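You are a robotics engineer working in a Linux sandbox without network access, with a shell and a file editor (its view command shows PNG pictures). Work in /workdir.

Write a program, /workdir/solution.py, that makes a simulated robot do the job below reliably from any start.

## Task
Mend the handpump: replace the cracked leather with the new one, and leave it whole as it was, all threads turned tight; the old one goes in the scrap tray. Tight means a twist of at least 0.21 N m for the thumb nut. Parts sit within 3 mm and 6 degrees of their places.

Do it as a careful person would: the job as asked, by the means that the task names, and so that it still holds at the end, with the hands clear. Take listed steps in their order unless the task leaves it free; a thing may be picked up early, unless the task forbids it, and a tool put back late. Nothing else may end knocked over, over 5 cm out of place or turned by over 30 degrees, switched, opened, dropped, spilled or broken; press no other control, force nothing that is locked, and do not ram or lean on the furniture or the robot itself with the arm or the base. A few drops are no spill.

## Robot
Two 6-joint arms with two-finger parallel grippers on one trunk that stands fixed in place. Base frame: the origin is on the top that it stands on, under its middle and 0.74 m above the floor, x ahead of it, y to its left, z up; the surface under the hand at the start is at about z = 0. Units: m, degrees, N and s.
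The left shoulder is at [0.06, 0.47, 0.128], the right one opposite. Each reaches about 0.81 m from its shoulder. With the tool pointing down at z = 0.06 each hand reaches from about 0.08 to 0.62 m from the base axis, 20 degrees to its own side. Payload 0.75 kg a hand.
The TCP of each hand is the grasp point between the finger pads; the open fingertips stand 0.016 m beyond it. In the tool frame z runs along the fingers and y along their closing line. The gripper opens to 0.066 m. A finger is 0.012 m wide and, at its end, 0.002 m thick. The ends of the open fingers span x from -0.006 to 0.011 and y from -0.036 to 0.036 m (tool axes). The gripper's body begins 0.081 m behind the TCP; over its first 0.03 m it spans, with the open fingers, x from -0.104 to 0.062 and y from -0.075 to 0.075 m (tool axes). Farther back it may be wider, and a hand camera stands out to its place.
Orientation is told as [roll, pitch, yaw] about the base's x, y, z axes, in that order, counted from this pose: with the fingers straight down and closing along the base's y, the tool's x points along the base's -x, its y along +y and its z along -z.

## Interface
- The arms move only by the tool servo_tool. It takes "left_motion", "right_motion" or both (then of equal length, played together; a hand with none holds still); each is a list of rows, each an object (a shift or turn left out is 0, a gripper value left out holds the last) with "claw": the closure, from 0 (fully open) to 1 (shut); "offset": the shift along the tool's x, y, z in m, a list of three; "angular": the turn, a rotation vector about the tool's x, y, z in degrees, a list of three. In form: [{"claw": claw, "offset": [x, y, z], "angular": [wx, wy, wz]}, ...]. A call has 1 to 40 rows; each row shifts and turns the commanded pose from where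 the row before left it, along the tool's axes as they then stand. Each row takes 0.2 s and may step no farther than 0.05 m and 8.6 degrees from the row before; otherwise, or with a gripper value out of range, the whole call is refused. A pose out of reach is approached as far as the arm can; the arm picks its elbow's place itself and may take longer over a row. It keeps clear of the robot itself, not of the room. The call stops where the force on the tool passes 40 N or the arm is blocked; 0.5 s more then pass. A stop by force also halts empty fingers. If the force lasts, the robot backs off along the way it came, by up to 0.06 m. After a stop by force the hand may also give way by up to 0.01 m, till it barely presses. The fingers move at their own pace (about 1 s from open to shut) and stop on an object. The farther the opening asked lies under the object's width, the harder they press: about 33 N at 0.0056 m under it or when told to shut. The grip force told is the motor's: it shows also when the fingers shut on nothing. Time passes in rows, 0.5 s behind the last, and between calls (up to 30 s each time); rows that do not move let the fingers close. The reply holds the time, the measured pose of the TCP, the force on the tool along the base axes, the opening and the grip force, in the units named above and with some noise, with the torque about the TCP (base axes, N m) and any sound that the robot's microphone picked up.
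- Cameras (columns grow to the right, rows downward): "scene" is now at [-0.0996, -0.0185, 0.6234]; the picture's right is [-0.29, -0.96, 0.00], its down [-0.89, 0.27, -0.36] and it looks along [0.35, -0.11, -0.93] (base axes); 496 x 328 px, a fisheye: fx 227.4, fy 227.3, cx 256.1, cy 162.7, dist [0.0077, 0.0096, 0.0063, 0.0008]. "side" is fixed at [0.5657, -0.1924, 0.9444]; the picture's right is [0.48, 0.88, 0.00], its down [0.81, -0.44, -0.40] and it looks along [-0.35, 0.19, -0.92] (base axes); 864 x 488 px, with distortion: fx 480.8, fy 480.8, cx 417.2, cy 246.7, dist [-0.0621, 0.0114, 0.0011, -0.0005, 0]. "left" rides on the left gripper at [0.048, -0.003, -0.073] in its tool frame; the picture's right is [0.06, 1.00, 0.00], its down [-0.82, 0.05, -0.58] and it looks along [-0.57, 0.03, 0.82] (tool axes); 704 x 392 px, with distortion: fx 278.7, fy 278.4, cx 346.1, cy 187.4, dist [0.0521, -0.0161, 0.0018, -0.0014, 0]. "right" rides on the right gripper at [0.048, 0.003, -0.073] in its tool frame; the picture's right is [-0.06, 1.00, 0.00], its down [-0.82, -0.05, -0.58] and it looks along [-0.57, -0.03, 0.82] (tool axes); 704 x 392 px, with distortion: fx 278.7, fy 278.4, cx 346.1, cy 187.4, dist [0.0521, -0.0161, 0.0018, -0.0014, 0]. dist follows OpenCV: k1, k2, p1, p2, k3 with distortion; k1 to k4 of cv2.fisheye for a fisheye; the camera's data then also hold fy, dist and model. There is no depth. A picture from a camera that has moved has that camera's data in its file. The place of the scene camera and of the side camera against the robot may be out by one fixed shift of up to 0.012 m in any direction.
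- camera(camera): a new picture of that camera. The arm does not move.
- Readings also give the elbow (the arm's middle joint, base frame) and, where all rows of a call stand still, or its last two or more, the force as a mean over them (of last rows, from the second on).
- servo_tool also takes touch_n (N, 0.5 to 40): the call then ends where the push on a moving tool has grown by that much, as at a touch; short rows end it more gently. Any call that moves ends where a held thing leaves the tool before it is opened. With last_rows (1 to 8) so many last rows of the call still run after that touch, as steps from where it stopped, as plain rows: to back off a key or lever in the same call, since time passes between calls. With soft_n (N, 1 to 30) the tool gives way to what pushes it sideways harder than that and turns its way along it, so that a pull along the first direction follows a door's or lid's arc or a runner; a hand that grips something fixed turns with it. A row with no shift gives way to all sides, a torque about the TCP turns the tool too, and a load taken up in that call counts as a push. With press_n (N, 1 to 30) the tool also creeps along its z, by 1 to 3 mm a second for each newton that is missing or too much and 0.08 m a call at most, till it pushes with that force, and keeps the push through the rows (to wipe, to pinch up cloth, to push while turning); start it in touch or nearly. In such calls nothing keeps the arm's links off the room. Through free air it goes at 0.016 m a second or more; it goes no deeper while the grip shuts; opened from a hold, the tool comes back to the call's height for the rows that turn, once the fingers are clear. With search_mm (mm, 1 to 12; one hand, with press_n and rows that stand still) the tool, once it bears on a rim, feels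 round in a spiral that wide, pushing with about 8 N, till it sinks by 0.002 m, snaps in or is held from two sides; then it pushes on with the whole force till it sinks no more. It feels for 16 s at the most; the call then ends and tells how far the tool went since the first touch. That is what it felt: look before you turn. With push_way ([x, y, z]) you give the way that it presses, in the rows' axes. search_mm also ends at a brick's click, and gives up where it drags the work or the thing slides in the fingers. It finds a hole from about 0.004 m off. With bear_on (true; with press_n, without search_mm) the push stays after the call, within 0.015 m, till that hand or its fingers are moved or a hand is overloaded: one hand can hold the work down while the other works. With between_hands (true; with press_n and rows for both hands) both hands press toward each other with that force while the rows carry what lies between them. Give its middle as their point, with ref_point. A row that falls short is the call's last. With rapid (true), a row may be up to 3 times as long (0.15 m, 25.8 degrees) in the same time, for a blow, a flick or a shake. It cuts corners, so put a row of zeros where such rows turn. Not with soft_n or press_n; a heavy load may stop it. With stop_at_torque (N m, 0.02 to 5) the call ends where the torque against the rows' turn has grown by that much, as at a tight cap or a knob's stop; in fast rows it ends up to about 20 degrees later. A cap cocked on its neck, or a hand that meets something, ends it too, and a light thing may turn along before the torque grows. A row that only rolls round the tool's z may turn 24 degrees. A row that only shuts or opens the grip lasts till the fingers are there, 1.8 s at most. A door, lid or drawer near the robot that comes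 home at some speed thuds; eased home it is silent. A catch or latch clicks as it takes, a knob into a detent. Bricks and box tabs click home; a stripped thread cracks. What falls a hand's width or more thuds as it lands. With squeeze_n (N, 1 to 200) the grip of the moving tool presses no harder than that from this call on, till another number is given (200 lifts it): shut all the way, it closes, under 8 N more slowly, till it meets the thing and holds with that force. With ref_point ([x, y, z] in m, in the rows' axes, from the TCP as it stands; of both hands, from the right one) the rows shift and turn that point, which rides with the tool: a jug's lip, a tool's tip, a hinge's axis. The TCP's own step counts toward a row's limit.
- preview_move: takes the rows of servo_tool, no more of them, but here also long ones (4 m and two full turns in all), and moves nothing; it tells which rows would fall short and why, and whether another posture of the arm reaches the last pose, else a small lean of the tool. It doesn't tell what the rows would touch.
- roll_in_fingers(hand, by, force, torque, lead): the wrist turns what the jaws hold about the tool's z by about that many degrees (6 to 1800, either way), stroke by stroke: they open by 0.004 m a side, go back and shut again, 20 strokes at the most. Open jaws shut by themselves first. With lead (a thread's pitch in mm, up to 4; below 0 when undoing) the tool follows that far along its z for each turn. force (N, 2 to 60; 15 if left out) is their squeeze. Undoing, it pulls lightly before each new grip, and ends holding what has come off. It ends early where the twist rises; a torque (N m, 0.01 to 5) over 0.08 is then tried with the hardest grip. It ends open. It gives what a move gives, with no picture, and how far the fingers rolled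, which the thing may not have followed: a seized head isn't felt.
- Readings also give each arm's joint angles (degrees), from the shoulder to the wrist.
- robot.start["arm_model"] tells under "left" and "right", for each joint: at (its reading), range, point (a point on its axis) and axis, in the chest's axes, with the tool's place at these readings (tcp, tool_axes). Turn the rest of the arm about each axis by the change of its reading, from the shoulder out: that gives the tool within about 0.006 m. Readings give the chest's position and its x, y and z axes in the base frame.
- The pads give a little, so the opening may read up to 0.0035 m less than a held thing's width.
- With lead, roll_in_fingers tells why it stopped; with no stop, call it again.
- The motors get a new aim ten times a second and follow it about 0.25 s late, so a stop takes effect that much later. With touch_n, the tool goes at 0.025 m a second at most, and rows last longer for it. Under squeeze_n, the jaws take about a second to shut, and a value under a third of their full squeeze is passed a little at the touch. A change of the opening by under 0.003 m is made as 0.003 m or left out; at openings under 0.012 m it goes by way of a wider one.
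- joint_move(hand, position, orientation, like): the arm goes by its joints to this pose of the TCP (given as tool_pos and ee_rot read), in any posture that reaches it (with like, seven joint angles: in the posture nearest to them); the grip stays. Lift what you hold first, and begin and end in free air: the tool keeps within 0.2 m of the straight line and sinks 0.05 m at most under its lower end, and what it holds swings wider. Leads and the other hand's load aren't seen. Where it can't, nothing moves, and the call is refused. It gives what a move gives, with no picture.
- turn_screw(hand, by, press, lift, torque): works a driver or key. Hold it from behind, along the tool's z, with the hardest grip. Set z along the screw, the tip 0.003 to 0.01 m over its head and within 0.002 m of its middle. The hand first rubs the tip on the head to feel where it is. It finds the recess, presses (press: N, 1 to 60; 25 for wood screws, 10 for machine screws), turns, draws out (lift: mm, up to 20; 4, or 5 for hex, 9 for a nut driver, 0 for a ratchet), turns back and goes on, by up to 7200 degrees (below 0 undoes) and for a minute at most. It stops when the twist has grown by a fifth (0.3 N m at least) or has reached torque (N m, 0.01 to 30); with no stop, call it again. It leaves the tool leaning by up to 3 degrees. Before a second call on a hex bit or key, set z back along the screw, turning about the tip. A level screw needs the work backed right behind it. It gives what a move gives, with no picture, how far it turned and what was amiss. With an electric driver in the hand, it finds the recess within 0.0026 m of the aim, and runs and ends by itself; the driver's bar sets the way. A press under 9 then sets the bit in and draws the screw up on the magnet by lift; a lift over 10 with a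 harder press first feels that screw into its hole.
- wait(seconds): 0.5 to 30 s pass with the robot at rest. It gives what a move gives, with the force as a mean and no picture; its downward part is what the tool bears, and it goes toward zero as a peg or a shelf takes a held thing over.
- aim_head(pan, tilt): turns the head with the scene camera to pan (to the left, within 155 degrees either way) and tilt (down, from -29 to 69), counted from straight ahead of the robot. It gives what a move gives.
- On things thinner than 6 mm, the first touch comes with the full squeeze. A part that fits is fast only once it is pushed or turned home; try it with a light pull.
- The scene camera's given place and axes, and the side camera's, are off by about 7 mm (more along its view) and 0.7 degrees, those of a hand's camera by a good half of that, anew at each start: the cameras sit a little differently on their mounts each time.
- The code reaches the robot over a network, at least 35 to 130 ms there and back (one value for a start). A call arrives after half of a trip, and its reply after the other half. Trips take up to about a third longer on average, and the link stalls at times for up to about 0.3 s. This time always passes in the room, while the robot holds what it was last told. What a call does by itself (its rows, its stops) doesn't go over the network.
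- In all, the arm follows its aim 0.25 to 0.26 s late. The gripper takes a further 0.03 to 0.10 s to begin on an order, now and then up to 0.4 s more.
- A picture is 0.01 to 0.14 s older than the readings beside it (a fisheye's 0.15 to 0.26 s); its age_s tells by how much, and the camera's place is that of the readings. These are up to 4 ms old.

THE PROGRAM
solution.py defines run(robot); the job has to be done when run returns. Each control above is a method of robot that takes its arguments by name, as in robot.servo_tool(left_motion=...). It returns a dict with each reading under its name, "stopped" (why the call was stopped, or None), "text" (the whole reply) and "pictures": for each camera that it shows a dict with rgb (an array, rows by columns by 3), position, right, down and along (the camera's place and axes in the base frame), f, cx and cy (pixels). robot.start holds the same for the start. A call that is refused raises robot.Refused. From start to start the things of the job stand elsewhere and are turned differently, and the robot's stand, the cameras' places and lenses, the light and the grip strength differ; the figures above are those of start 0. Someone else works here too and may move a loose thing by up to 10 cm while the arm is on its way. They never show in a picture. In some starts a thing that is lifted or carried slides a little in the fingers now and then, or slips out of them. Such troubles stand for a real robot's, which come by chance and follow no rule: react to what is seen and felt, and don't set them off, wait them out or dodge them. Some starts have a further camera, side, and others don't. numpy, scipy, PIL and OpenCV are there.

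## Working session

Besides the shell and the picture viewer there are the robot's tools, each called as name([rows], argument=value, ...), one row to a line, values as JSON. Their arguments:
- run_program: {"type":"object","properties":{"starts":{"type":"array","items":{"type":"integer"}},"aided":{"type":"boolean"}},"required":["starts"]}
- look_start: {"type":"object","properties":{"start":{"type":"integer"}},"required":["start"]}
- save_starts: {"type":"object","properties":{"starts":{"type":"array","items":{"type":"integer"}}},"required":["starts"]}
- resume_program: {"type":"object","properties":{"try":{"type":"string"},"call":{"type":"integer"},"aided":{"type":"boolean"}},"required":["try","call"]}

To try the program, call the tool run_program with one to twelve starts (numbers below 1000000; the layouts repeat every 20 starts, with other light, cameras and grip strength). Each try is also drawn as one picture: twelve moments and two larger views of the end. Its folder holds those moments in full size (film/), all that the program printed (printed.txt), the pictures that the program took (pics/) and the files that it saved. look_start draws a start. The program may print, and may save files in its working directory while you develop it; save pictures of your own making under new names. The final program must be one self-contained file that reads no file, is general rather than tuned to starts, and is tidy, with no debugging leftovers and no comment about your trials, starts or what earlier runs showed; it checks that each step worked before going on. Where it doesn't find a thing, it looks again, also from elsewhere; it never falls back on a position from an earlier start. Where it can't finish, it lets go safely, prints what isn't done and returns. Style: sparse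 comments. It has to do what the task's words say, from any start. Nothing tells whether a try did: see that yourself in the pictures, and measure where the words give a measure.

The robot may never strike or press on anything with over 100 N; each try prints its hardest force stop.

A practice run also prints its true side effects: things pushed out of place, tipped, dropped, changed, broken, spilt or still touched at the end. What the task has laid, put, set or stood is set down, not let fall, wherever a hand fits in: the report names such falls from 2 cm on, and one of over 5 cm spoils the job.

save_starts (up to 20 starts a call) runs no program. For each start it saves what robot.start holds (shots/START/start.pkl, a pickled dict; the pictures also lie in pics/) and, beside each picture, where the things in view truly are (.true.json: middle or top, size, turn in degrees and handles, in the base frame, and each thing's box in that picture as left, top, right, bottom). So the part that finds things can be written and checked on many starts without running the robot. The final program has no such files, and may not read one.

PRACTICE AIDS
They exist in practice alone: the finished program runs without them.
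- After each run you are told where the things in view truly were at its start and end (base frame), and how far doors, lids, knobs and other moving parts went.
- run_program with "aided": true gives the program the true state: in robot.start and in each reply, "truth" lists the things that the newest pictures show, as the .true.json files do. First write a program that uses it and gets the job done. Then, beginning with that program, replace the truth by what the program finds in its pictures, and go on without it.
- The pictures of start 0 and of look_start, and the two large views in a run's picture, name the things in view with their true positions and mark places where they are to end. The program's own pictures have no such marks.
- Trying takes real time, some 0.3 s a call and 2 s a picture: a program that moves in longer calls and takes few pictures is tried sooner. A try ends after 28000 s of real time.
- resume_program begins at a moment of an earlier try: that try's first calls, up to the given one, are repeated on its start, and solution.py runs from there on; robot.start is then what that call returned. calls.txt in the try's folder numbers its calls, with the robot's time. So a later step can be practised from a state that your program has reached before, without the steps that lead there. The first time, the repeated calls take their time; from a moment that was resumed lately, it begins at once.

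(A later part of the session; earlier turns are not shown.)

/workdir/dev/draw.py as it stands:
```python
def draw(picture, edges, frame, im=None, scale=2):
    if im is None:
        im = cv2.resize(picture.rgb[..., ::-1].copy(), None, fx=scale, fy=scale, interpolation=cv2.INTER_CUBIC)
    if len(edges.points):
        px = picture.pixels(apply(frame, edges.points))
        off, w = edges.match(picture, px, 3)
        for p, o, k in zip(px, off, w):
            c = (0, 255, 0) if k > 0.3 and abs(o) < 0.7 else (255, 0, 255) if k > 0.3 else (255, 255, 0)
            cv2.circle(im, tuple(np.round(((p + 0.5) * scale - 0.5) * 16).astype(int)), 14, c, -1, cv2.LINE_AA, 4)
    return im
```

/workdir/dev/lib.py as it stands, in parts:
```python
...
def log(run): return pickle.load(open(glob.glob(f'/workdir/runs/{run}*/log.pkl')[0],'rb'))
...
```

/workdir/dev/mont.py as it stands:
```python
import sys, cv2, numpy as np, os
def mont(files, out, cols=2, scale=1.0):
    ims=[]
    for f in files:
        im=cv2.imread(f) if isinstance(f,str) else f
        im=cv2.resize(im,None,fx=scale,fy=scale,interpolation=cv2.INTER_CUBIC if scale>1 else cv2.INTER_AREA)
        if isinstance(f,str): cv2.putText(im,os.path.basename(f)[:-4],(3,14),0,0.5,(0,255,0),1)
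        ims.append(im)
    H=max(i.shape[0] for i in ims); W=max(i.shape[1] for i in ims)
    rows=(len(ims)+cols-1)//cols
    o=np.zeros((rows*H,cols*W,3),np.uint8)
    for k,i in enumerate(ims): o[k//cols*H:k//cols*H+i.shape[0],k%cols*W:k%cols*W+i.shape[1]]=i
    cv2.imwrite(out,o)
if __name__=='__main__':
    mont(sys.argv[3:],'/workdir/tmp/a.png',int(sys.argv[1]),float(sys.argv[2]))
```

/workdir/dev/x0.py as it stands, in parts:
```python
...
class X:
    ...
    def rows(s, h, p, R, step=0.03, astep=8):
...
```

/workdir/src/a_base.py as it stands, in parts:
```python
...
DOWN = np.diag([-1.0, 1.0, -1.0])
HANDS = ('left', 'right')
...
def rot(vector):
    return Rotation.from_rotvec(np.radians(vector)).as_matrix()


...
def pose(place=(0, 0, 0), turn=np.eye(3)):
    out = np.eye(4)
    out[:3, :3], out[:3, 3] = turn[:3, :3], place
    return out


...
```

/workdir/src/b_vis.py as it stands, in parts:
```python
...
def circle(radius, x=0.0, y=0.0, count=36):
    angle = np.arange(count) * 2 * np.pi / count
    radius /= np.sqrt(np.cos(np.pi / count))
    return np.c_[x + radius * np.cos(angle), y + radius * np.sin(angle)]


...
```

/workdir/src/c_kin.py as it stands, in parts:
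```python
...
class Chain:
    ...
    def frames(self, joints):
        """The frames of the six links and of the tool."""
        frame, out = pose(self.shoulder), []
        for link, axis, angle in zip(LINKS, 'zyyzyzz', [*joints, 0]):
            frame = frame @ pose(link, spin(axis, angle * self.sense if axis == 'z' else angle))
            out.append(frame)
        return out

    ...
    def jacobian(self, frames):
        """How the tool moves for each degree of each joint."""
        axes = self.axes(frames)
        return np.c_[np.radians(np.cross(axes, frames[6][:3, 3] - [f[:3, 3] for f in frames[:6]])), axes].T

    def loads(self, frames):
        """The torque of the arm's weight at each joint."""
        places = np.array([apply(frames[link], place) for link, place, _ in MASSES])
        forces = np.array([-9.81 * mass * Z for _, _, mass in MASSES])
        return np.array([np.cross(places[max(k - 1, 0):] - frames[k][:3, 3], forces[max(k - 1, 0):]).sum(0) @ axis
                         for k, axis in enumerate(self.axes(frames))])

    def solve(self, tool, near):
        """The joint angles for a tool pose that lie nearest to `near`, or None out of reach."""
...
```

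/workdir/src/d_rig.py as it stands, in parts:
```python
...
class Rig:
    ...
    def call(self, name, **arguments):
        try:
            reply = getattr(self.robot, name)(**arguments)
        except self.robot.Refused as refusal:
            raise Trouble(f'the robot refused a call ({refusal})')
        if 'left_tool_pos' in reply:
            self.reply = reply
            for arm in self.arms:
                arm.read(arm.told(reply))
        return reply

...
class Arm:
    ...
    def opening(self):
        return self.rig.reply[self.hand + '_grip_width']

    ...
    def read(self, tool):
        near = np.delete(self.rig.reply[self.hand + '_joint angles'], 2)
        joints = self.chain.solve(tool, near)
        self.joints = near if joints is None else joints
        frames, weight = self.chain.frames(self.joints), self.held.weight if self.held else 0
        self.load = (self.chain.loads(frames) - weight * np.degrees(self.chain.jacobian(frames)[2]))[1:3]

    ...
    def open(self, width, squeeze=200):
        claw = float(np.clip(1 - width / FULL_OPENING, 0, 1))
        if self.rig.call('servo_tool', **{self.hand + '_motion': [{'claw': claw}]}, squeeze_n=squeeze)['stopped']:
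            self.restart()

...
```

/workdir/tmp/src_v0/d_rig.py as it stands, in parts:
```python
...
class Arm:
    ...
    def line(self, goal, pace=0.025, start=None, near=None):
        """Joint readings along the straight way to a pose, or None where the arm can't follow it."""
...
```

```bash
cd /workdir && cat src/g_job.py dev/e8.py dev/dbg.py
```

```text
# ---------------------------------------------------------------- the job

ASIDE = 'aside'
WRIST_END = 165


class Job(Bench):
    def places(self, thing, goal):
        """Poses where a thing may be put for this goal, each with a cost, the cheapest first."""
        if goal is self.tray:
            return [(0, pose(self.tray.frame[:3, 3] + TRAY_FLOOR * Z))]
        if goal is not ASIDE:
            return [(0, goal)]
        base, view = self.rig.base(), self.overview
        spots = apply(base, [(x, y, 0) for x in np.arange(0.1, 0.52, 0.02) for y in np.arange(-0.36, 0.42, 0.02)])
        bare = cKDTree(view.grid[view.layer(TABLE, 0) < 0.3]).query(spots)[0] > thing.radius + 0.04
        points = self.obstacles(thing)
        low, high = (cKDTree(points[points[:, 2] > height, :2]).query(spots[:, :2])[0] for height in (-1, 0.1))
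        wide = thing is self.barrel
        spots = spots[bare & (low > thing.radius + (0.07 if wide else 0.045)) & (high > (0.17 if wide else 0.11))]
        costs = 20 * np.linalg.norm(spots - thing.pose[:3, 3], axis=1)
        turns = headings(0, 360, 30) if wide else [pose()]
        return [(costs[k] + 0.01 * norm(rotvec(turn)), shifted(turn, spots[k])) for k in np.argsort(costs) for turn in turns]

    def hover(self, thing, place, points):
        """How far over a place a thing is well clear of what sticks up there."""
        under = points[np.linalg.norm(points[:, :2] - place[:2, 3], axis=1) < min(thing.radius, 0.028), 2]
        return max(under.max(initial=0) - place[2, 3] + 0.013, 0.035)

    def grips(self, thing):
        """The tool's poses in the thing's frame that may hold it, each with a cost."""
        grip = thing.grip
        rolls, sides = ((0,), (0,)) if thing.round else (range(-20, 21, 10), (0, 180))
        for lean, roll, side in itertools.product(range(-50, 51, 5) if thing.round else range(-30, 31, 10), rolls, sides):
            turn = spin('z', side) @ rot(roll * X) @ spin('y', lean) @ DOWN
            yield 0.2 * np.hypot(lean, 1.3 * roll), pose(grip.height * Z, turn) @ pose(-np.array(grip.pad))

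    def grasp(self, thing, grip):
        """The tool's pose for a grip, with the fingertips kept off the table."""
        tool = thing.frame @ grip
        tips = Hull(finger_shape(thing.grip.opening)).lowest(tool)
        return shifted(tool, max(thing.frame[2, 3] + 0.0008 - tips, 0) * Z) if thing.frame[2, 3] < 0.008 else tool

    def best_place(self, space, thing, grip, places, least=-np.inf):
        """The score and pose of the best place for a thing held by this grip, if it beats the least."""
        best = least, None
        for cost, place in places:
            if BEST - cost <= best[0] + 0.5:
                break
            rise = self.hover(thing, place, space.points)
            for turn in thing.spins():
                score = space.rate(place @ turn @ grip, rise) - cost
                if score > best[0]:
                    best = score, place @ turn
                if best[0] > BEST - cost - 0.5:
                    break
        return best

    def plan(self, thing, goal):
        """The arm and the grip that serve best both where the thing lies and where it is to go."""
        points, places, options = self.obstacles(thing), self.places(thing, goal), []
        rise, start = self.hover(thing, thing.frame, points), thing.frame
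        if thing.round and tilt(start) > 8:
            level_line = unit(np.cross(Z, start[:3, 2]))
            start = start @ pose(turn=spin('z', heading(start[:3, :3].T @ level_line) - 90))
        for arm in self.arms:
            space = Space(arm, points, thing.grip.opening)
            for cost, grip in self.grips(thing):
                rated = []
                for turn in thing.spins():
                    tool = start @ turn @ grip
                    if tilt(tool) < 52 and tool[2, 2] < 0 and (abs(tool[2, 1]) < 0.1 or not thing.round):
                        rated.append((space.rate(self.grasp(thing, inv(thing.frame) @ tool), rise), tool))
                if rated:
                    score, tool = max(rated, key=lambda option: option[0])
                    options.append((score - cost, space, inv(thing.frame) @ tool))
        best = -np.inf, None
        for score, space, grip in sorted(options, key=lambda option: -option[0]):
            if score + BEST <= best[0] + 0.5 or score == -np.inf:
                break
            end, place = self.best_place(space, thing, grip, places, best[0] - score)
            if place is not None:
                best = score + end, (space.arm, grip)
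        if not best[1]:
            raise Trouble(f'no hand can bring the {thing.name} there')
        return best[1]

    def see(self, arm, thing):
        if not (self.look(arm, thing) or self.look(arm, thing)):
            thing.lost = not thing.holder
            raise Trouble(f'the {thing.name} is not seen where it should be')

    def take(self, arm, thing, grip):
        points = self.obstacles(thing)
        rise, planned = self.hover(thing, thing.frame, points), thing.frame
        arm.open(thing.grip.opening)
        self.travel(arm, arm.joints_for(shifted(self.grasp(thing, grip), rise * Z)))
        for height in (rise, 0.016, 0.003):
            arm.settle(shifted(self.grasp(thing, grip), height * Z), *((3, 4, 2) if height == rise else (1, 2, 1.2)))
            self.see(arm, thing)
            if norm(gap(thing.frame, planned)[:3]) > 0.012:
                raise Trouble(f'the {thing.name} has moved')
        arm.settle(self.grasp(thing, grip), 0.8, 1.0, 1.0)
        arm.open(0, thing.grip.squeeze)
        if not -0.005 < arm.opening - thing.grip.width < 0.003:
            arm.open(thing.grip.opening)
            raise Trouble(f'the grip on the {thing.name} failed')
        arm.hold(thing)
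        self.on_peg &= thing is not self.leather
        if arm.push(shifted(arm.tool(), rise * Z), 0, 0.005, 0.006) > 0.008:
            arm.relax()
            arm.let_go().seated = thing in self.seats and norm(gap(thing.frame, self.seats[thing])[:2]) < 0.004
            arm.open(thing.grip.opening)
            raise Trouble(f'the {thing.name} does not come off')
        self.see(arm, thing)

    def over(self, thing, place, height):
        """The tool's pose that holds a thing so high over its place."""
        return shifted(pose(place[:3, 3], upright(thing.pose)) if thing.round else place, height * Z) @ inv(thing.frame)

    def put(self, arm, thing, goal, entry):
        """Sets the held thing down. From `entry` over its place on, it has to slide over a pin or the studs."""
        space = Space(arm, self.obstacles(), thing.grip.opening)
        _, place = self.best_place(space, thing, inv(thing.frame), self.places(thing, goal))
        if place is None:
            raise Trouble(f'the {arm.hand} hand cannot bring the {thing.name} there')
        rise = self.hover(thing, place, space.points)
        self.travel(arm, arm.joints_for(shifted(place, rise * Z) @ inv(thing.frame)))
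        self.see(arm, thing)
        point = apply(thing.frame, (0.1 if thing is self.barrel else 0) * Z)
        for height in (rise, entry + 0.005, entry + 0.003) if entry else (0.012,):
            arm.settle(self.over(thing, place, height), 0.6 if height < rise and entry else 2, point=point)
            self.see(arm, thing)
        if entry:
            arm.settle(self.over(thing, place, entry + 0.0025), 0.45, 1.2, point=point)
        if arm.push(self.over(thing, place, 0), 0.003 if entry else 0.008) > (0.003 if entry else 0.008):
            arm.move(self.over(thing, place, rise), 0.005, free=False)
            raise Trouble(f'the {thing.name} does not go down into its place')
        arm.relax()
        arm.let_go().seated = bool(entry)
        thing.frame = pose(place[:3, 3], upright(thing.frame)) if entry and thing.round else upright(thing.frame)
        arm.open(thing.grip.opening)
        arm.move(shifted(arm.tool(), 0.018 * Z), 0.006)
        self.see(arm, thing)
        arm.move(shifted(arm.tool(), (rise - 0.018) * Z))
        if entry and norm(gap(thing.frame, place)[:3]) > 0.003:
            raise Trouble(f'the {thing.name} does not sit in its place')

    def carry(self, thing, goal, entry=0.0):
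        if goal is self.tray:
            self.seek(goal)
        if not thing.holder:
            if thing.lost:
                self.seek(thing)
            arm, grip = self.plan(thing, goal)
            self.take(arm, thing, grip)
        self.put(thing.holder, thing, goal, entry)

    def astride(self, arm, nut, height, twist):
        """The lean and the joint readings of the most upright pose that reaches over a nut's stud."""
        point = np.r_[nut.frame[:2, 3], FLANGE_TOP + nut.grip.height + height]
        outward = unit((point - arm.frames(arm.joints)[0][:3, 3]) * [1, 1, 0])
        for lean in range(30):
            joints = arm.joints_for(pose(point, rot(lean * np.cross(outward, Z)) @ DOWN) @ pose(-np.array(nut.grip.pad)))
            if joints is not None and arm.chain.room(np.r_[joints[:5], 0]) > 11:
                return lean, np.r_[joints[:5], twist]
        return np.inf, None

    def strokes(self, nut, way, squeeze):
        """Grips a nut anew with the wrist wound back, again and again. way: 1 to do it up, -1 to undo it."""
        arm = min(self.arms, key=lambda arm: (self.astride(arm, nut, 0, 0)[0], arm is not self.nearest_arm(nut.frame[:3, 3])))
        arm.open(nut.grip.opening)
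        self.travel(arm, self.astride(arm, nut, 0.04, np.clip(arm.joints[5], -150, 150))[1])
        self.see(arm, nut)
        arm.settle(arm.frames(self.astride(arm, nut, 0.018, arm.joints[5])[1])[6], 1.5, 2, 1.5)
        for _ in range(16):
            arm.twist(-way * WRIST_END)
            for look in (True, False):
                arm.settle(arm.frames(self.astride(arm, nut, 0.001, arm.joints[5])[1])[6], 1.2 if look else 0.7)
                if look:
                    self.see(arm, nut)
            arm.open(0, squeeze)
            done = yield arm
            arm.open(nut.grip.opening)
            if done:
                break
        arm.twist(0)
        arm.move(arm.frames(self.astride(arm, nut, 0.035, arm.joints[5])[1])[6])

    def undo(self, nut):
        heights = []
        strokes = self.strokes(nut, -1, 200)
        arm = next(strokes)
        try:
            while True:
                heights.append(nut.frame[2, 3] - FLANGE_TOP)
                arm.twist(arm.aim[5] * arm.chain.sense - 30, 10)
                arm.twist(-WRIST_END)
                arm = strokes.send(len(heights) > 2 and heights[-1] > 0.006 and heights[-1] - heights[-2] < 0.0005)
        except StopIteration:
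            pass

    def persist(self, step, *arguments):
        for attempt in range(4):
            try:
                return step(*arguments)
            except Trouble as trouble:
                print('retry:', trouble)
                if attempt == 3:
                    raise
                for arm in self.arms:
                    if Space(arm, self.obstacles(), arm.opening, arm.held).clearance(arm.joints) < 0.012:
                        arm.move(shifted(arm.tool(), 0.03 * Z), 0.005, free=False)

    def mend(self):
        self.survey()
        self.persist(self.seek, self.leather)
        for nut in self.nuts:
            self.persist(self.undo, nut)
            self.persist(self.carry, nut, ASIDE)
        self.persist(self.carry, self.barrel, ASIDE)
        self.persist(self.carry, self.weight, ASIDE)
        self.persist(self.carry, self.cracked, self.tray)
        self.persist(self.carry, self.leather, self.seats[self.cracked], PIN_TOP - SEAT_TOP)
        self.persist(self.carry, self.weight, self.seats[self.weight], PIN_TOP - SEAT_TOP - LEATHER_HEIGHT)
        self.persist(self.carry, self.barrel, self.seats[self.barrel], 0.0262)
        for nut in self.nuts:
            self.persist(self.carry, nut, shifted(self.seats[nut], 0.008 * Z), 0.009)
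            self.persist(self.fasten, nut)

def fasten(self, nut):
    strokes = self.strokes(nut, 1, 200)
    arm = next(strokes)
    try:
        for k in range(12):
            done = False
            if k < 2:
                arm.move(shifted(arm.tool(), -0.001 * Z), free=False); note('pressed', st(arm))
            if nut.frame[2, 3] - FLANGE_TOP > 0.002:
                arm.twist(arm.aim[5] * arm.chain.sense + 30, 10)
                arm.twist(WRIST_END)
            else:
                for a in range(-150, 166, 15):
                    arm.twist(a, 5)
                    done |= abs(arm.rig.reply[arm.hand + '_ft_torque'][2]) > .25
                    if done: break
                if done:
                    for b in range(1, 4): arm.twist(a + 5 * b, 5)
            arm = strokes.send(done)
    except StopIteration:
        pass
Job.fasten = fasten
def run(robot):
    job = Job(robot)
    job.mend()
    for arm in job.arms: job.park(arm)


# ======== dev only
import pickle, time, os, traceback
np.set_printoptions(precision=2, suppress=True, linewidth=220)
LOG, TRACE, JOB, DEPTH = [], [], [], [0]
def mm(g): return (np.asarray(g) * ([1e3, 1e3, 1e3, 1, 1, 1] if len(g) == 6 else 1e3)).round(1)
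def note(*a): TRACE.append('#%d %s%s' % (len(LOG), ' ' * DEPTH[0], ' '.join(map(str, a))))
_call = Rig.call
def call(self, name, **kw):
    r = _call(self, name, **kw)
    LOG.append((name, kw, {k: ({c: {a: b for a, b in p.items() if a != 'rgb'} for c, p in v.items()} if k == 'pictures' else v) for k, v in r.items()}))
    if 'text' in r and name != 'camera':
        ex = [l for l in r['text'].split('\n') if not any(l.startswith(k) for k in ('clock', 'left_', 'right_', 'chest', 'head', 'left joints allow', 'right joints allow'))]
        if ex or r['stopped']: note('!!', name, ' | '.join(ex)[:400])
    return r
Rig.call = call
def truth(name):
    for n, kw, r in LOG[::-1][:3]:
        if r.get('truth'): return [(t.get('centre'), t.get('tilt'), t.get('now')) for t in r['truth'] if name[-6:] in t['name']]
def brief(a): return getattr(a, 'name', None) or getattr(a, 'hand', None) or (mm(a[:3, 3]) if getattr(a, 'shape', 0) == (4, 4) else a if isinstance(a, (int, float, str)) else getattr(a, '__name__', ''))
def wrapm(cls, name, after=None, before=True):
    f = getattr(cls, name)
    def g(self, *a, **k):
        n = len(LOG)
        if before: note(name, *map(brief, a), 't=%.0f' % JOB[0].rig.reply['clock']); DEPTH[0] += 1
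        try: r = f(self, *a, **k)
        except Trouble as e:
            if before: note('TROUBLE', e)
            raise
        finally: DEPTH[0] -= before
        if after: after(self, r, len(LOG) - n, *a, **k)
        return r
    setattr(cls, name, g)
def st(arm):
    r = arm.rig.reply
    return 'F%s T%s w%.1f g%.0f' % (r[arm.hand + '_wrist_force'], r[arm.hand + '_ft_torque'], arm.opening * 1e3, r[arm.hand + '_grasp_force'])
for n in ('survey', 'seek', 'scan', 'take', 'put', 'carry', 'undo', 'fasten'):
    if hasattr(Job, n): wrapm(Job, n)
wrapm(Job, 'plan', lambda s, r, n, *a: note('plan', r[0].hand, 'lean %.0f' % tilt(r[1])), False)
wrapm(Bench, 'drive', lambda s, r, n, arm, goal: note('drive', arm.hand, n, mm(arm.tool()[:3, 3]), 'miss', mm(gap(arm.frames(goal)[6], arm.tool())[:3]), 'q', arm.joints.round()), False)
wrapm(Arm, 'settle', lambda s, r, n, goal, *a, point=(0, 0, 0), **k: note('settle', n, mm(gap(goal @ pose(point), s.tool() @ pose(point)))), False)
wrapm(Arm, 'open', lambda s, r, n, w, *a: note('open', w, st(s)), False)
wrapm(Arm, 'twist', lambda s, r, n, w, *a, **k: note('twist %.0f -> %.1f aim %.1f' % (w, s.joints[5] * s.chain.sense, s.aim[5] * s.chain.sense), st(s), r), False)
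_push, _move = Arm.push, Arm.move
def push(self, goal, *a, **k):
    rows = []
    def move(s, g, *a, **k):
        r = _move(s, g, *a, **k); e = gap(g, s.tool()) * 1e3
        rows.append('%.1f/%.1f/%.1f/%.0f' % ((s.tool()[2, 3] - goal[2, 3]) * 1e3, -e[2], norm(e[:2]), s.force)); return r
    Arm.move = move
    try: return _push(self, goal, *a, **k)
    finally: Arm.move = _move; note('push h/lag/side/F', *rows)
Arm.push = push
_fit, _learn, _look = Bench.fit, Rig.learn, Bench.look
def fit(self, picture, camera, arm, thing, frame, cover):
    f = _fit(self, picture, camera, arm, thing, frame, cover)
    p = arm.tool() @ f.frame if thing.holder else f.frame
    note(' fit', thing.name, 's%.2f n%d u%.1f' % (f.support, f.count, f.surprise), 'd', mm(gap(f.frame, frame)), 'at', mm(p[:3, 3]), 'tilt %.1f' % tilt(p), truth(thing.name) or '')
    return f
def learn(self, predict, fit_with, accept):
    def fw(*a):
        f = fit_with(*a); note(' learn', predict.__name__, 's%.2f n%d u%.1f' % (f.support, f.count, f.surprise), mm(gap(f.frame, f.start)), '' if accept(f) else 'NO'); return f
    return _learn(self, predict, fw, accept)
def look(self, arm, *things):
    r = _look(self, arm, *things)
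    LOG[-1][2]['dev'] = dict(hand=arm.hand, cam=arm.camera(), mount=arm.mount(), opening=arm.opening, base=self.rig.base(), things=[(t.name, t.pose, t.lost, t.seated, bool(t.holder)) for t in self.things])
    return r
Bench.fit, Rig.learn, Bench.look = fit, learn, look
_init = Job.__init__
def init(self, robot): JOB.append(self); _init(self, robot)
Job.__init__ = init
_run = run
def run(robot):
    try: _run(robot)
    except Exception: note(traceback.format_exc().replace("\n", " | ")[-600:]); print(traceback.format_exc()[-700:])
    finally:
        open('trace.txt', 'w').write('\n'.join(TRACE) + '\n'); pickle.dump(LOG, open('log.pkl', 'wb'))
        print('calls', len(LOG), 'pictures', sum(n == 'camera' for n, _, _ in LOG), 'cpu %.0f' % time.process_time())
```

```bash
cd /workdir && cat dev/lib.py dev/p.py dev/tr.sh dev/mk.sh dev/fake.py dev/t3.py; ls runs/010_start1 runs/010_start1/film; cat start0/pics/000_scene.json | head -50; ls shots | head -30
```

```text
import sys, pickle, json, time, glob, os
for f in sorted(glob.glob('/workdir/src/[a-z]_*.py')): exec(compile(open(f).read(), f, 'exec'))
exec(open('/workdir/dev/draw.py').read())
sys.path.insert(0,'/workdir/dev')
from mont import mont
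np.set_printoptions(precision=4, suppress=True, linewidth=170)
def log(run): return pickle.load(open(glob.glob(f'/workdir/runs/{run}*/log.pkl')[0],'rb'))
def mm(g): return (np.asarray(g) * ([1e3, 1e3, 1e3, 1, 1, 1] if len(g) == 6 else 1e3)).round(1)
def view(L,k,tag=None):
    r=L[k][2]; return dict(k=k,pic=Picture(list(r['pictures'].values())[0]),cam=r['cam'].copy(),others=[(finger_shape(r['opening']),inv(r['mount']))],tag=tag)
def bundle(views, model, D, free, rounds=(6,4,3,2,2,2), prior=0.004, sg=(3,1)):
    D=dict(D); D0=dict(D); sg=np.sqrt(np.diag(spread(*sg)))
    for reach in rounds:
        n=len(free); H=np.eye(n)/prior**2; g=np.array([(D0[k]-D[k])/prior**2 for k in free]); parts=[]; rs=[]
        for v in views:
            S=model(D,v['tag']); Sd=[model({**D,k:D[k]+1e-4},v['tag']) for k in free]
            e=Edges(v['pic'],S,inv(v['cam']),v['others'],3.0)
            def pts(SS):
                P=np.zeros_like(e.points)
                for k in np.unique(e.rows[:,0]).astype(int):
                    m=e.rows[:,0]==k; P[m]=SS[k].at(e.rows[m,1],e.rows[m,2])
                return P
            pr=lambda cam,P:(v['pic'].pixels(apply(inv(cam),P))*e.normals).sum(1)
            b=pr(v['cam'],e.points)
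            Jd=np.array([(pr(v['cam'],pts(s))-b)/1e-4 for s in Sd]).T
            Jc=np.array([(pr(nudged(v['cam'],a*sg*.01),e.points)-b)/.01 for a in np.eye(6)]).T
            off,w=e.match(v['pic'],v['pic'].pixels(apply(inv(v['cam']),e.points)),reach)
            w=w/(1+(off/(.35*reach))**2)**2; rs.append(off[w>.2]); v['edges']=e
            A=(Jc.T*w)@Jc+np.eye(6); B=(Jc.T*w)@Jd; a=(Jc.T*w)@off
            H+=(Jd.T*w)@Jd-B.T@np.linalg.solve(A,B); g+=(Jd.T*w)@off-B.T@np.linalg.solve(A,a); parts.append((A,B,a))
        dd=np.linalg.solve(H,g)
        for k,x in zip(free,dd): D[k]+=x
        for v,(A,B,a) in zip(views,parts): v['cam']=nudged(v['cam'],np.linalg.solve(A,a-B@dd)*sg)
    print('rms',np.concatenate(rs).std().round(3),len(np.concatenate(rs)))
    sd=np.sqrt(np.diag(np.linalg.inv(H)))
    print(', '.join('%s=%.2f(%.2f)'%(k,D[k]*1e3,s*1e3) for k,s in zip(free,sd)))
    return D
def colours(views, model, D):
    """mean picture colour for each colour pair"""
    out={}
    for v in views:
        S=model(D,v['tag']); px=np.stack(np.meshgrid(np.arange(4,700,3.),np.arange(4,388,3.)),-1).reshape(-1,2)
        depth,col,which=cast([(S,inv(v['cam']))]+v['others'],v['pic'].rays(px)); c=v['pic'].colour(px[None])[0]
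        for key in np.unique(np.c_[which,col],axis=0):
            m=(np.c_[which,col]==key).all(1)
            if 0<=key[0]<len(S): out.setdefault(tuple(key[1:].astype(int).tolist()),[]).append(np.median(c[m],0))
    names={v:k for k,v in COLOURS.items()}
    for k,c in out.items(): print(names[k],k,np.median(c,0).round(),np.std(c,0).round(),len(c))
def shot(run,k):
    """picture of call k (1-based) with dev data"""
    d=glob.glob(f'/workdir/runs/{run}*/')[0]
    if d not in _L: _L[d]=pickle.load(open(d+'log.pkl','rb'))
    L=_L[d]; r=L[k-1][2]; cam,p=list(r['pictures'].items())[0]
    n=sum(1 for x in L[:k] if x[0]=='camera')
    f=sorted(x for x in glob.glob(d+'pics/*.png') if not os.path.basename(x).startswith('000'))
    f.sort(key=lambda x:int(os.path.basename(x).split('_')[0]))
    return Picture({**p,'rgb':cv2.imread(f[n-1])[...,::-1]}),r.get('dev')
_L={}
exec(open('/workdir/dev/lib.py').read())
# p.py RUN COLS SCALE k[:crop]...   (env D=1 draws the model)
run,cols,scale=sys.argv[1],int(sys.argv[2]),float(sys.argv[3]); ims=[]
SH={'pump':BASE,'barrel':barrel_shape(0),'left thumb nut':NUT,'right thumb nut':NUT,'weight':WEIGHT,'cracked leather':leather_shape('cracked'),'new leather':leather_shape('leather'),'peg board':PEG_BOARD,'scrap tray':TRAY,'leaflet':LEAFLET}
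for a in sys.argv[4:]:
    r=run
    if '/' in a: r,a=a.split('/')
    k,*crop=a.split(':'); pic,dev=shot(r,int(k))
    im=cv2.resize(pic.rgb[...,::-1].copy(),None,fx=2,fy=2,interpolation=cv2.INTER_CUBIC)
    if os.environ.get('D') and dev:
        B=[(SH[n],inv(dev['cam'])@p) for n,p,lost,_,_ in dev['things'] if not lost]+[(finger_shape(dev['opening']),inv(dev['mount']))]
        for i,(S,f) in enumerate(B[:-1]): im=draw(pic,Edges(pic,S,f,B[:i]+B[i+1:]),f,im)
    if crop: x0,y0,x1,y1=[2*int(c) for c in crop]; im=im[y0:y1,x0:x1].copy()
    im=cv2.resize(im,None,fx=scale/2,fy=scale/2,interpolation=cv2.INTER_AREA); cv2.putText(im,k,(3,14),0,0.5,(0,255,0),1); ims.append(im)
mont(ims,'/workdir/tmp/a.png',cols,1.0)
#!/bin/bash
# tr.sh RUN FROM TO [grep -v pattern]
awk -v a=$2 -v b=$3 '{n=substr($1,2)+0; if(n>=a&&n<=b) print}' /workdir/runs/$1*/trace.txt | grep -Ev "${4:-^$}" | sed -E 's/\[ +/[/g; s/ +\]/]/g; s/([0-9.]) +/\1 /g; s/\. / /g; s/\.\]/]/g; s/, None\)/)/g' | cut -c1-${W:-200}
#!/bin/bash
cd /workdir; cat src/[a-z]_*.py "$@" > solution.py; python3 -m py_compile solution.py
exec(open('/workdir/dev/lib.py').read())
TR={}
for s in range(20):
    T={}
    for f in glob.glob(f'/workdir/shots/{s}/pics/*.true.json'):
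        for t in json.load(open(f))['things']: T[t['name']]=t
    TR[s]=T
class Fake:
    Refused=ValueError
    def __init__(s,k): s.start=pickle.load(open(f'/workdir/shots/{k}/start.pkl','rb'))
class OV:
    grid=np.array([[[9,9,0.]]])
    def layer(s,*a): return np.zeros((1,1))
def fake(k):
    j=Job(Fake(k)); T=TR[k]
    j.rig.state[:2]=T['pump plunger']['centre'][:2]; B=j.rig.base()
    for th,n,y0 in ((j.tray,'scrap tray',0),(j.pegs,'peg board',0),(j.leaflet,'handpump leaflet',90)):
        if n not in T: print('missing',n); T[n]=dict(centre=[.13,-.13] if 'tray' in n else T['new leather']['centre'],yaw=0)
        th.frame=B@pose((*T[n]['centre'][:2],0),spin('z',T[n]['yaw']+y0)); th.lost=False
    j.leather.frame=j.pegs.frame@pose(.02*Z); j.leather.lost=False; j.overview=OV()
    for a in j.arms: a.joints=a.home.copy(); a.seat=pose((.048,0,-.073),np.array([[0,1,0],[-.82,0,-.57],[-.57,0,.82]]).T)
    return j
exec(open('/workdir/dev/fake.py').read())
for k in map(int,sys.argv[1:]):
    j=fake(k); out='%2d '%k; t0=time.time(); slow=0
    out+=' '.join('%s'%[j.astride(a,n,0,0)[0] for a in j.arms] for n in j.nuts)
    steps=[(j.nuts[0],ASIDE),(j.nuts[1],ASIDE),(j.barrel,ASIDE),(j.weight,ASIDE),(j.cracked,j.tray),(j.leather,j.seats[j.cracked]),(j.weight,j.seats[j.weight]),(j.barrel,j.seats[j.barrel])]+[(n,shifted(j.seats[n],.008*Z)) for n in j.nuts]
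    for n in j.nuts: n.frame=shifted(n.frame,.008*Z)
    for th,goal in steps:
        try:
            t1=time.time()
            arm,grip=j.plan(th,goal); pts=j.obstacles(th); sp=Space(arm,pts,th.grip.opening)
            rise=j.hover(th,th.frame,pts); s0=sp.rate(j.grasp(th,grip),rise)
            s1,place=j.best_place(sp,th,grip,j.places(th,goal)); slow=max(slow,time.time()-t1)
            arm.joints=arm.home.copy(); q=arm.joints_for(shifted(th.frame@grip,rise*Z))
            r0=Space(arm,j.obstacles(),th.grip.opening).route(q); arm.joints=q
            th.frame=inv(grip); th.holder=arm
            r1=Space(arm,pts,th.grip.width,th).route(arm.joints_for(shifted(place,j.hover(th,place,pts)*Z)@grip))
            th.holder=None; th.frame=place
            out+='|%s%s%d %.0f/%.0f r%d,%d c%.0f'%(th.name[:2],arm.hand[0].upper(),tilt(grip),s0,s1,len(r0),len(r1),1e3*min(c for _,c in r0+r1))
            if goal is ASIDE: out+=' @%.2f,%.2f'%tuple(place[:2,3])
        except Trouble as e: out+='|FAIL '+str(e); th.holder=None; th.lost=True
    print(out,'%.0fs max %.0f'%(time.time()-t0,slow),flush=True)
runs/010_start1:
calls.txt
film
film.png
log.pkl
pics
printed.txt
solution.py
trace.txt

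runs/010_start1/film:
00_0s.png
01_38s.png
02_80s.png
03_121s.png
04_173s.png
05_242s.png
06_336s.png
07_463s.png
08_636s.png
09_688s.png
10_805s.png
11_914s.png
{"position": [-0.0996, -0.0185, 0.6234], "right": [-0.2933, -0.956, 0.0], "down": [-0.891, 0.2734, -0.3624], "along": [0.3464, -0.1063, -0.932], "f": 227.4, "cx": 256.1, "cy": 162.7, "fy": 227.3, "dist": [0.0077, 0.0096, 0.0063, 0.0008], "model": "fisheye", "age_s": 0.175}0
1
10
11
12
13
14
15
16
17
18
19
2
3
4
5
6
7
8
9
```

View /workdir/start0/pics/000_side.png

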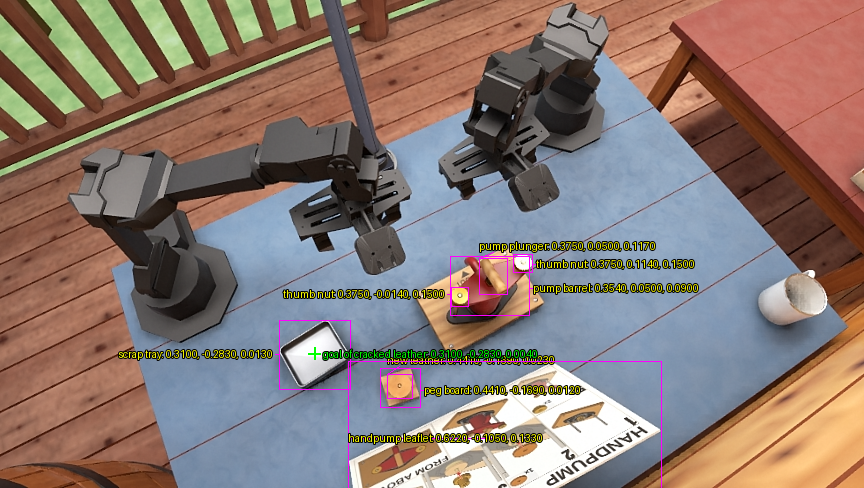

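```bash
cd /workdir && cat > dev/c12.py <<'EOF'
exec(open('/workdir/dev/lib.py').read())
L=log(sys.argv[1])
start=pickle.load(open('/workdir/shots/1/start.pkl','rb'))
def told(r,h):
    turn=Rotation.from_euler('xyz', r[h+'_ee_rot'], degrees=True).as_matrix(); return pose(r[h+'_tool_pos'], turn@DOWN)
out={}
for h in HANDS:
    ch=Chain(start,h); cmd=None; rows=[]; prev=None; paim=None
    for k,(n,kw,r) in enumerate(L):
        if h+'_tool_pos' not in r: continue
        q=ch.solve(told(r,h),np.delete(r[h+'_joint angles'],2))
        if cmd is None: cmd=told(r,h)
        m=kw.get(h+'_motion')
        if m:
            for row in m: cmd=cmd@pose(row.get('offset',(0,0,0)),rot(np.array(row.get('angular',(0,0,0)),float)))
            if r['stopped']: cmd=told(r,h); print('stop',k)
            aim=ch.solve(cmd,q)
            if prev is not None and paim is not None:
                fr=ch.frames(q)
                rows.append(np.r_[k+1,q,aim-q,q-prev,aim-paim,ch.loads(fr),r[h+'_wrist_force'],len(m),r[h+'_grip_width']])
            paim=aim
        prev=q
    out[h]=np.array(rows)
pickle.dump(out,open('/workdir/tmp/lag.pkl','wb'))
import matplotlib; matplotlib.use('Agg'); import matplotlib.pyplot as plt
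fig,ax=plt.subplots(2,5,figsize=(20,8))
for i,h in enumerate(HANDS):
    R=out[h]
    for j in range(5):
        dq=R[:,13+j]; lag=R[:,7+j]; x=R[:,25+j] if j in (1,2,4) else R[:,0]
        for m,c in ((dq>0.08,'r'),(dq<-0.08,'b'),(np.abs(dq)<=0.08,'0.7')): ax[i,j].plot(x[m],lag[m],'.',color=c,ms=4)
        ax[i,j].set_title(f'{h} j{j}'); ax[i,j].grid()
plt.tight_layout(); plt.savefig('/workdir/tmp/a.png',dpi=75)
EOF
python3 dev/c12.py 010 2>&1 | tail -5
```

```text
Traceback (most recent call last):
  File "/workdir/dev/c12.py", line 25, in <module>
    import matplotlib; matplotlib.use('Agg'); import matplotlib.pyplot as plt
    ^^^^^^^^^^^^^^^^^
ModuleNotFoundError: No module named 'matplotlib'
```

```bash
cd /workdir && cat > dev/plot.py <<'EOF'
import numpy as np, cv2
def scatter(sets,title,w=380,h=300):
    im=np.full((h,w,3),255,np.uint8); xs=np.concatenate([s[0] for s in sets]); ys=np.concatenate([s[1] for s in sets])
    x0,x1,y0,y1=xs.min(),xs.max()+1e-9,ys.min(),ys.max()+1e-9
    f=lambda x,y:(int(35+(x-x0)/(x1-x0)*(w-45)),int(h-20-(y-y0)/(y1-y0)*(h-40)))
    def ticks(a,b):
        s=10**np.floor(np.log10((b-a)/2)); s*=2 if (b-a)/s>10 else 1; return np.arange(np.ceil(a/s)*s,b,s)
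    for t in ticks(x0,x1): cv2.line(im,f(t,y0),f(t,y1),(230,230,230)); cv2.putText(im,'%g'%round(t,3),(f(t,y0)[0]-8,h-5),0,.33,(0,0,0))
    for t in ticks(y0,y1): cv2.line(im,f(x0,t),f(x1,t),(230,230,230)); cv2.putText(im,'%g'%round(t,3),(2,f(x0,t)[1]+3),0,.33,(0,0,0))
    for x,y,c in sets:
        for a,b in zip(x,y): cv2.circle(im,f(a,b),2,c,-1)
    cv2.putText(im,title,(40,14),0,.45,(0,0,0)); return im
def grid(ims,cols,path='/workdir/tmp/a.png'):
    ims=ims+[ims[0]*0]*(-len(ims)%cols); cv2.imwrite(path,np.vstack([np.hstack(ims[i:i+cols]) for i in range(0,len(ims),cols)]))
EOF
python3 - <<'EOF'
s=open('/workdir/dev/c12.py').read()
s=s[:s.index('import matplotlib')]+'''from plot import *
ims=[]
for i,h in enumerate(HANDS):
    R=out[h]
    for j in range(5):
        dq=R[:,13+j]; lag=R[:,7+j]; x=R[:,25+j] if j in (1,2,4) else R[:,0]
        ims.append(scatter([(x[m],lag[m],c) for m,c in ((np.abs(dq)<=0.08,(190,190,190)),(dq>0.08,(0,0,255)),(dq<-0.08,(255,0,0)))],f'{h} j{j}',330,330))
grid(ims,5)
'''
open('/workdir/dev/c12.py','w').write(s)
EOF
python3 dev/c12.py 010 2>&1 | tail -5
```

```text
(no output)
```

View /workdir/tmp/a.png

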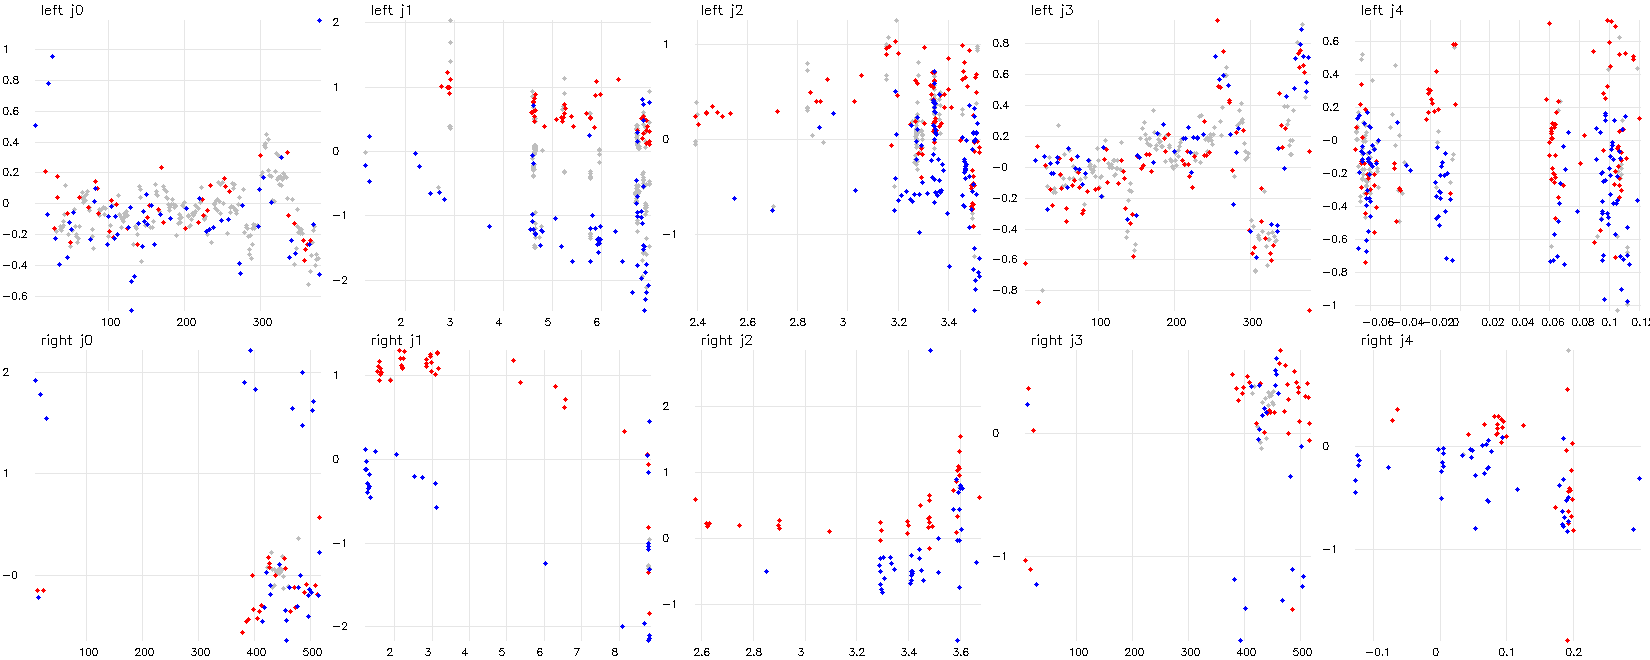

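```bash
cd /workdir && cat > dev/c13.py <<'EOF'
exec(open('/workdir/dev/lib.py').read())
from scipy.optimize import least_squares
from plot import *
L=log(sys.argv[1])
start=pickle.load(open('/workdir/shots/1/start.pkl','rb'))
def told(r,h):
    turn=Rotation.from_euler('xyz', r[h+'_ee_rot'], degrees=True).as_matrix(); return pose(r[h+'_tool_pos'], turn@DOWN)
ims=[]; out={}
for h in HANDS:
    ch=Chain(start,h); cmd=None; rows=[]; prev=None
    for k,(n,kw,r) in enumerate(L):
        if h+'_tool_pos' not in r: continue
        q=ch.solve(told(r,h),np.delete(r[h+'_joint angles'],2))
        if cmd is None: cmd=told(r,h)
        m=kw.get(h+'_motion')
        if m:
            for row in m: cmd=cmd@pose(row.get('offset',(0,0,0)),rot(np.array(row.get('angular',(0,0,0)),float)))
            if r['stopped']: print('stop',k); break
            if prev is not None: rows.append((k+1,q,q-prev,cmd.copy(),ch.loads(ch.frames(q)),r[h+'_grasp_force']>5,np.array(r[h+'_wrist_force'])))
        prev=q
    K,Q,dQ,C,Ld,G,F=map(np.array,zip(*rows)); S=np.sign(dQ)*(np.abs(dQ)>0.2)*~G[:,None]
    def lag(x): return np.array([ch.solve(pose(x[:3]/1e3,rot(x[3:6]))@c,q)-q for c,q in zip(C,Q)])
    def res(x):
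        a,b,c=x[6:12],x[12:18],x[18:24]
        return np.r_[((lag(x)-a*Ld-S*(b+c*np.abs(Ld)))*(S!=0)).ravel(),x[6:]*.05]
    s=least_squares(res,np.zeros(24),loss='soft_l1',f_scale=.15,max_nfev=15); x=s.x
    print(h,'D',x[:6],'\n a',x[6:12],'\n b',x[12:18],'\n c',x[18:24])
    La=lag(x); out[h]=K,Q,dQ,La,Ld,G,F
    for j in range(5):
        y=La[:,j]-x[6+j]*Ld[:,j]*(j in(1,2)); xx=Ld[:,j] if j in (1,2,4) else K
        ims.append(scatter([(xx[m],y[m],c) for m,c in (((S[:,j]==0)&~G,(190,190,190)),(S[:,j]>0,(0,0,255)),(S[:,j]<0,(255,0,0)))],f'{h} j{j}',330,330))
grid(ims,5); pickle.dump(out,open('/workdir/tmp/lag.pkl','wb'))
EOF
python3 dev/c13.py 010 2>&1 | tail -12
```

```text
left D [ 2.5499 -5.6691  7.6505 -1.0579 -0.6535  0.3511] 
 a [-0.     -0.2275 -0.1082 -0.324   0.1207  1.1113] 
 b [0.1216 0.7194 0.731  0.068  0.2009 0.2112] 
 c [-0.      0.0521 -0.1044  0.0317  0.2172 -0.0536]
right D [ 1.7894  4.0736 10.2389  1.232  -0.6149  0.0065] 
 a [ 0.     -0.1778 -0.1618 -0.212   0.5092  0.0535] 
 b [0.0488 0.4031 0.7722 0.1002 0.1024 0.1001] 
 c [-0.      0.0678 -0.1184 -0.6666  0.0211  0.2911]
```

View /workdir/tmp/a.png

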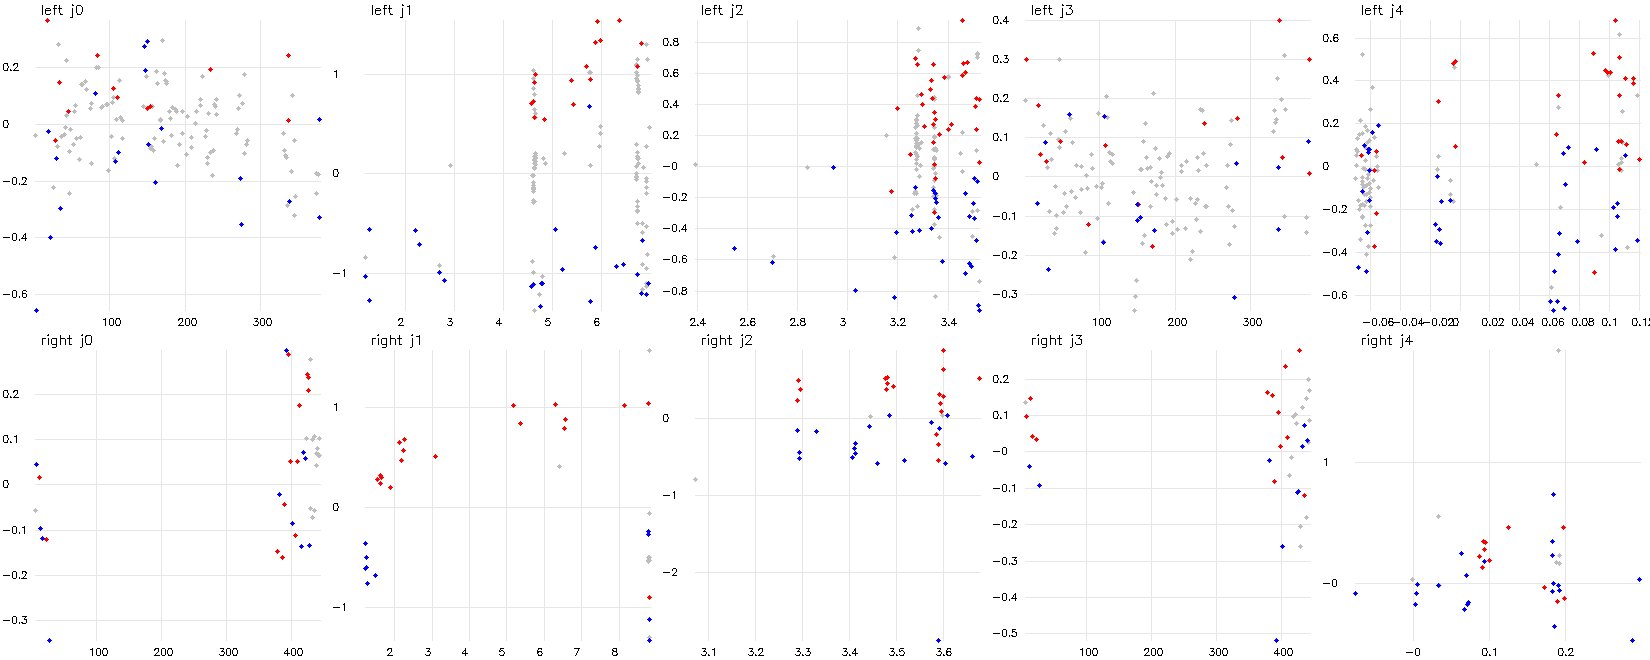

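```bash
cd /workdir && cat > dev/c14.py <<'EOF'
exec(open('/workdir/dev/lib.py').read())
from plot import *
L=log(sys.argv[1]); out=pickle.load(open('/workdir/tmp/lag.pkl','rb'))
start=pickle.load(open('/workdir/shots/1/start.pkl','rb')); ims=[]; ims2=[]
for h in HANDS:
    ch=Chain(start,h); K,Q,dQ,La,Ld,G,F=out[h]
    T=[]
    for k,q in zip(K,Q):
        r=L[k-1][2]; J=ch.jacobian(ch.frames(q))
        T.append(-(np.degrees(J[:3]).T@r[h+'_wrist_force']+J[3:].T@r[h+'_ft_torque']))
    T=np.array(T); S=np.sign(dQ)*(np.abs(dQ)>0.2)*~G[:,None]
    for j in range(5):
        y=La[:,j]+Ld[:,j]*[0,.22,.13,0,0][j]; xx=Ld[:,j] if j in (1,2,4) else K
        M=(((S[:,j]==0)&~G,(190,190,190)),(S[:,j]>0,(0,0,255)),(S[:,j]<0,(255,0,0)))
        ims.append(scatter([(T[m,j],y[m],c) for m,c in M],f'{h} j{j} lag vs tau',330,250))
        ims2.append(scatter([(xx[m],T[m,j],c) for m,c in M],f'{h} j{j} tau vs load',330,250))
grid(ims+ims2,5)
EOF
python3 dev/c14.py 010 2>&1 | tail -12
```

```text
(no output)
```

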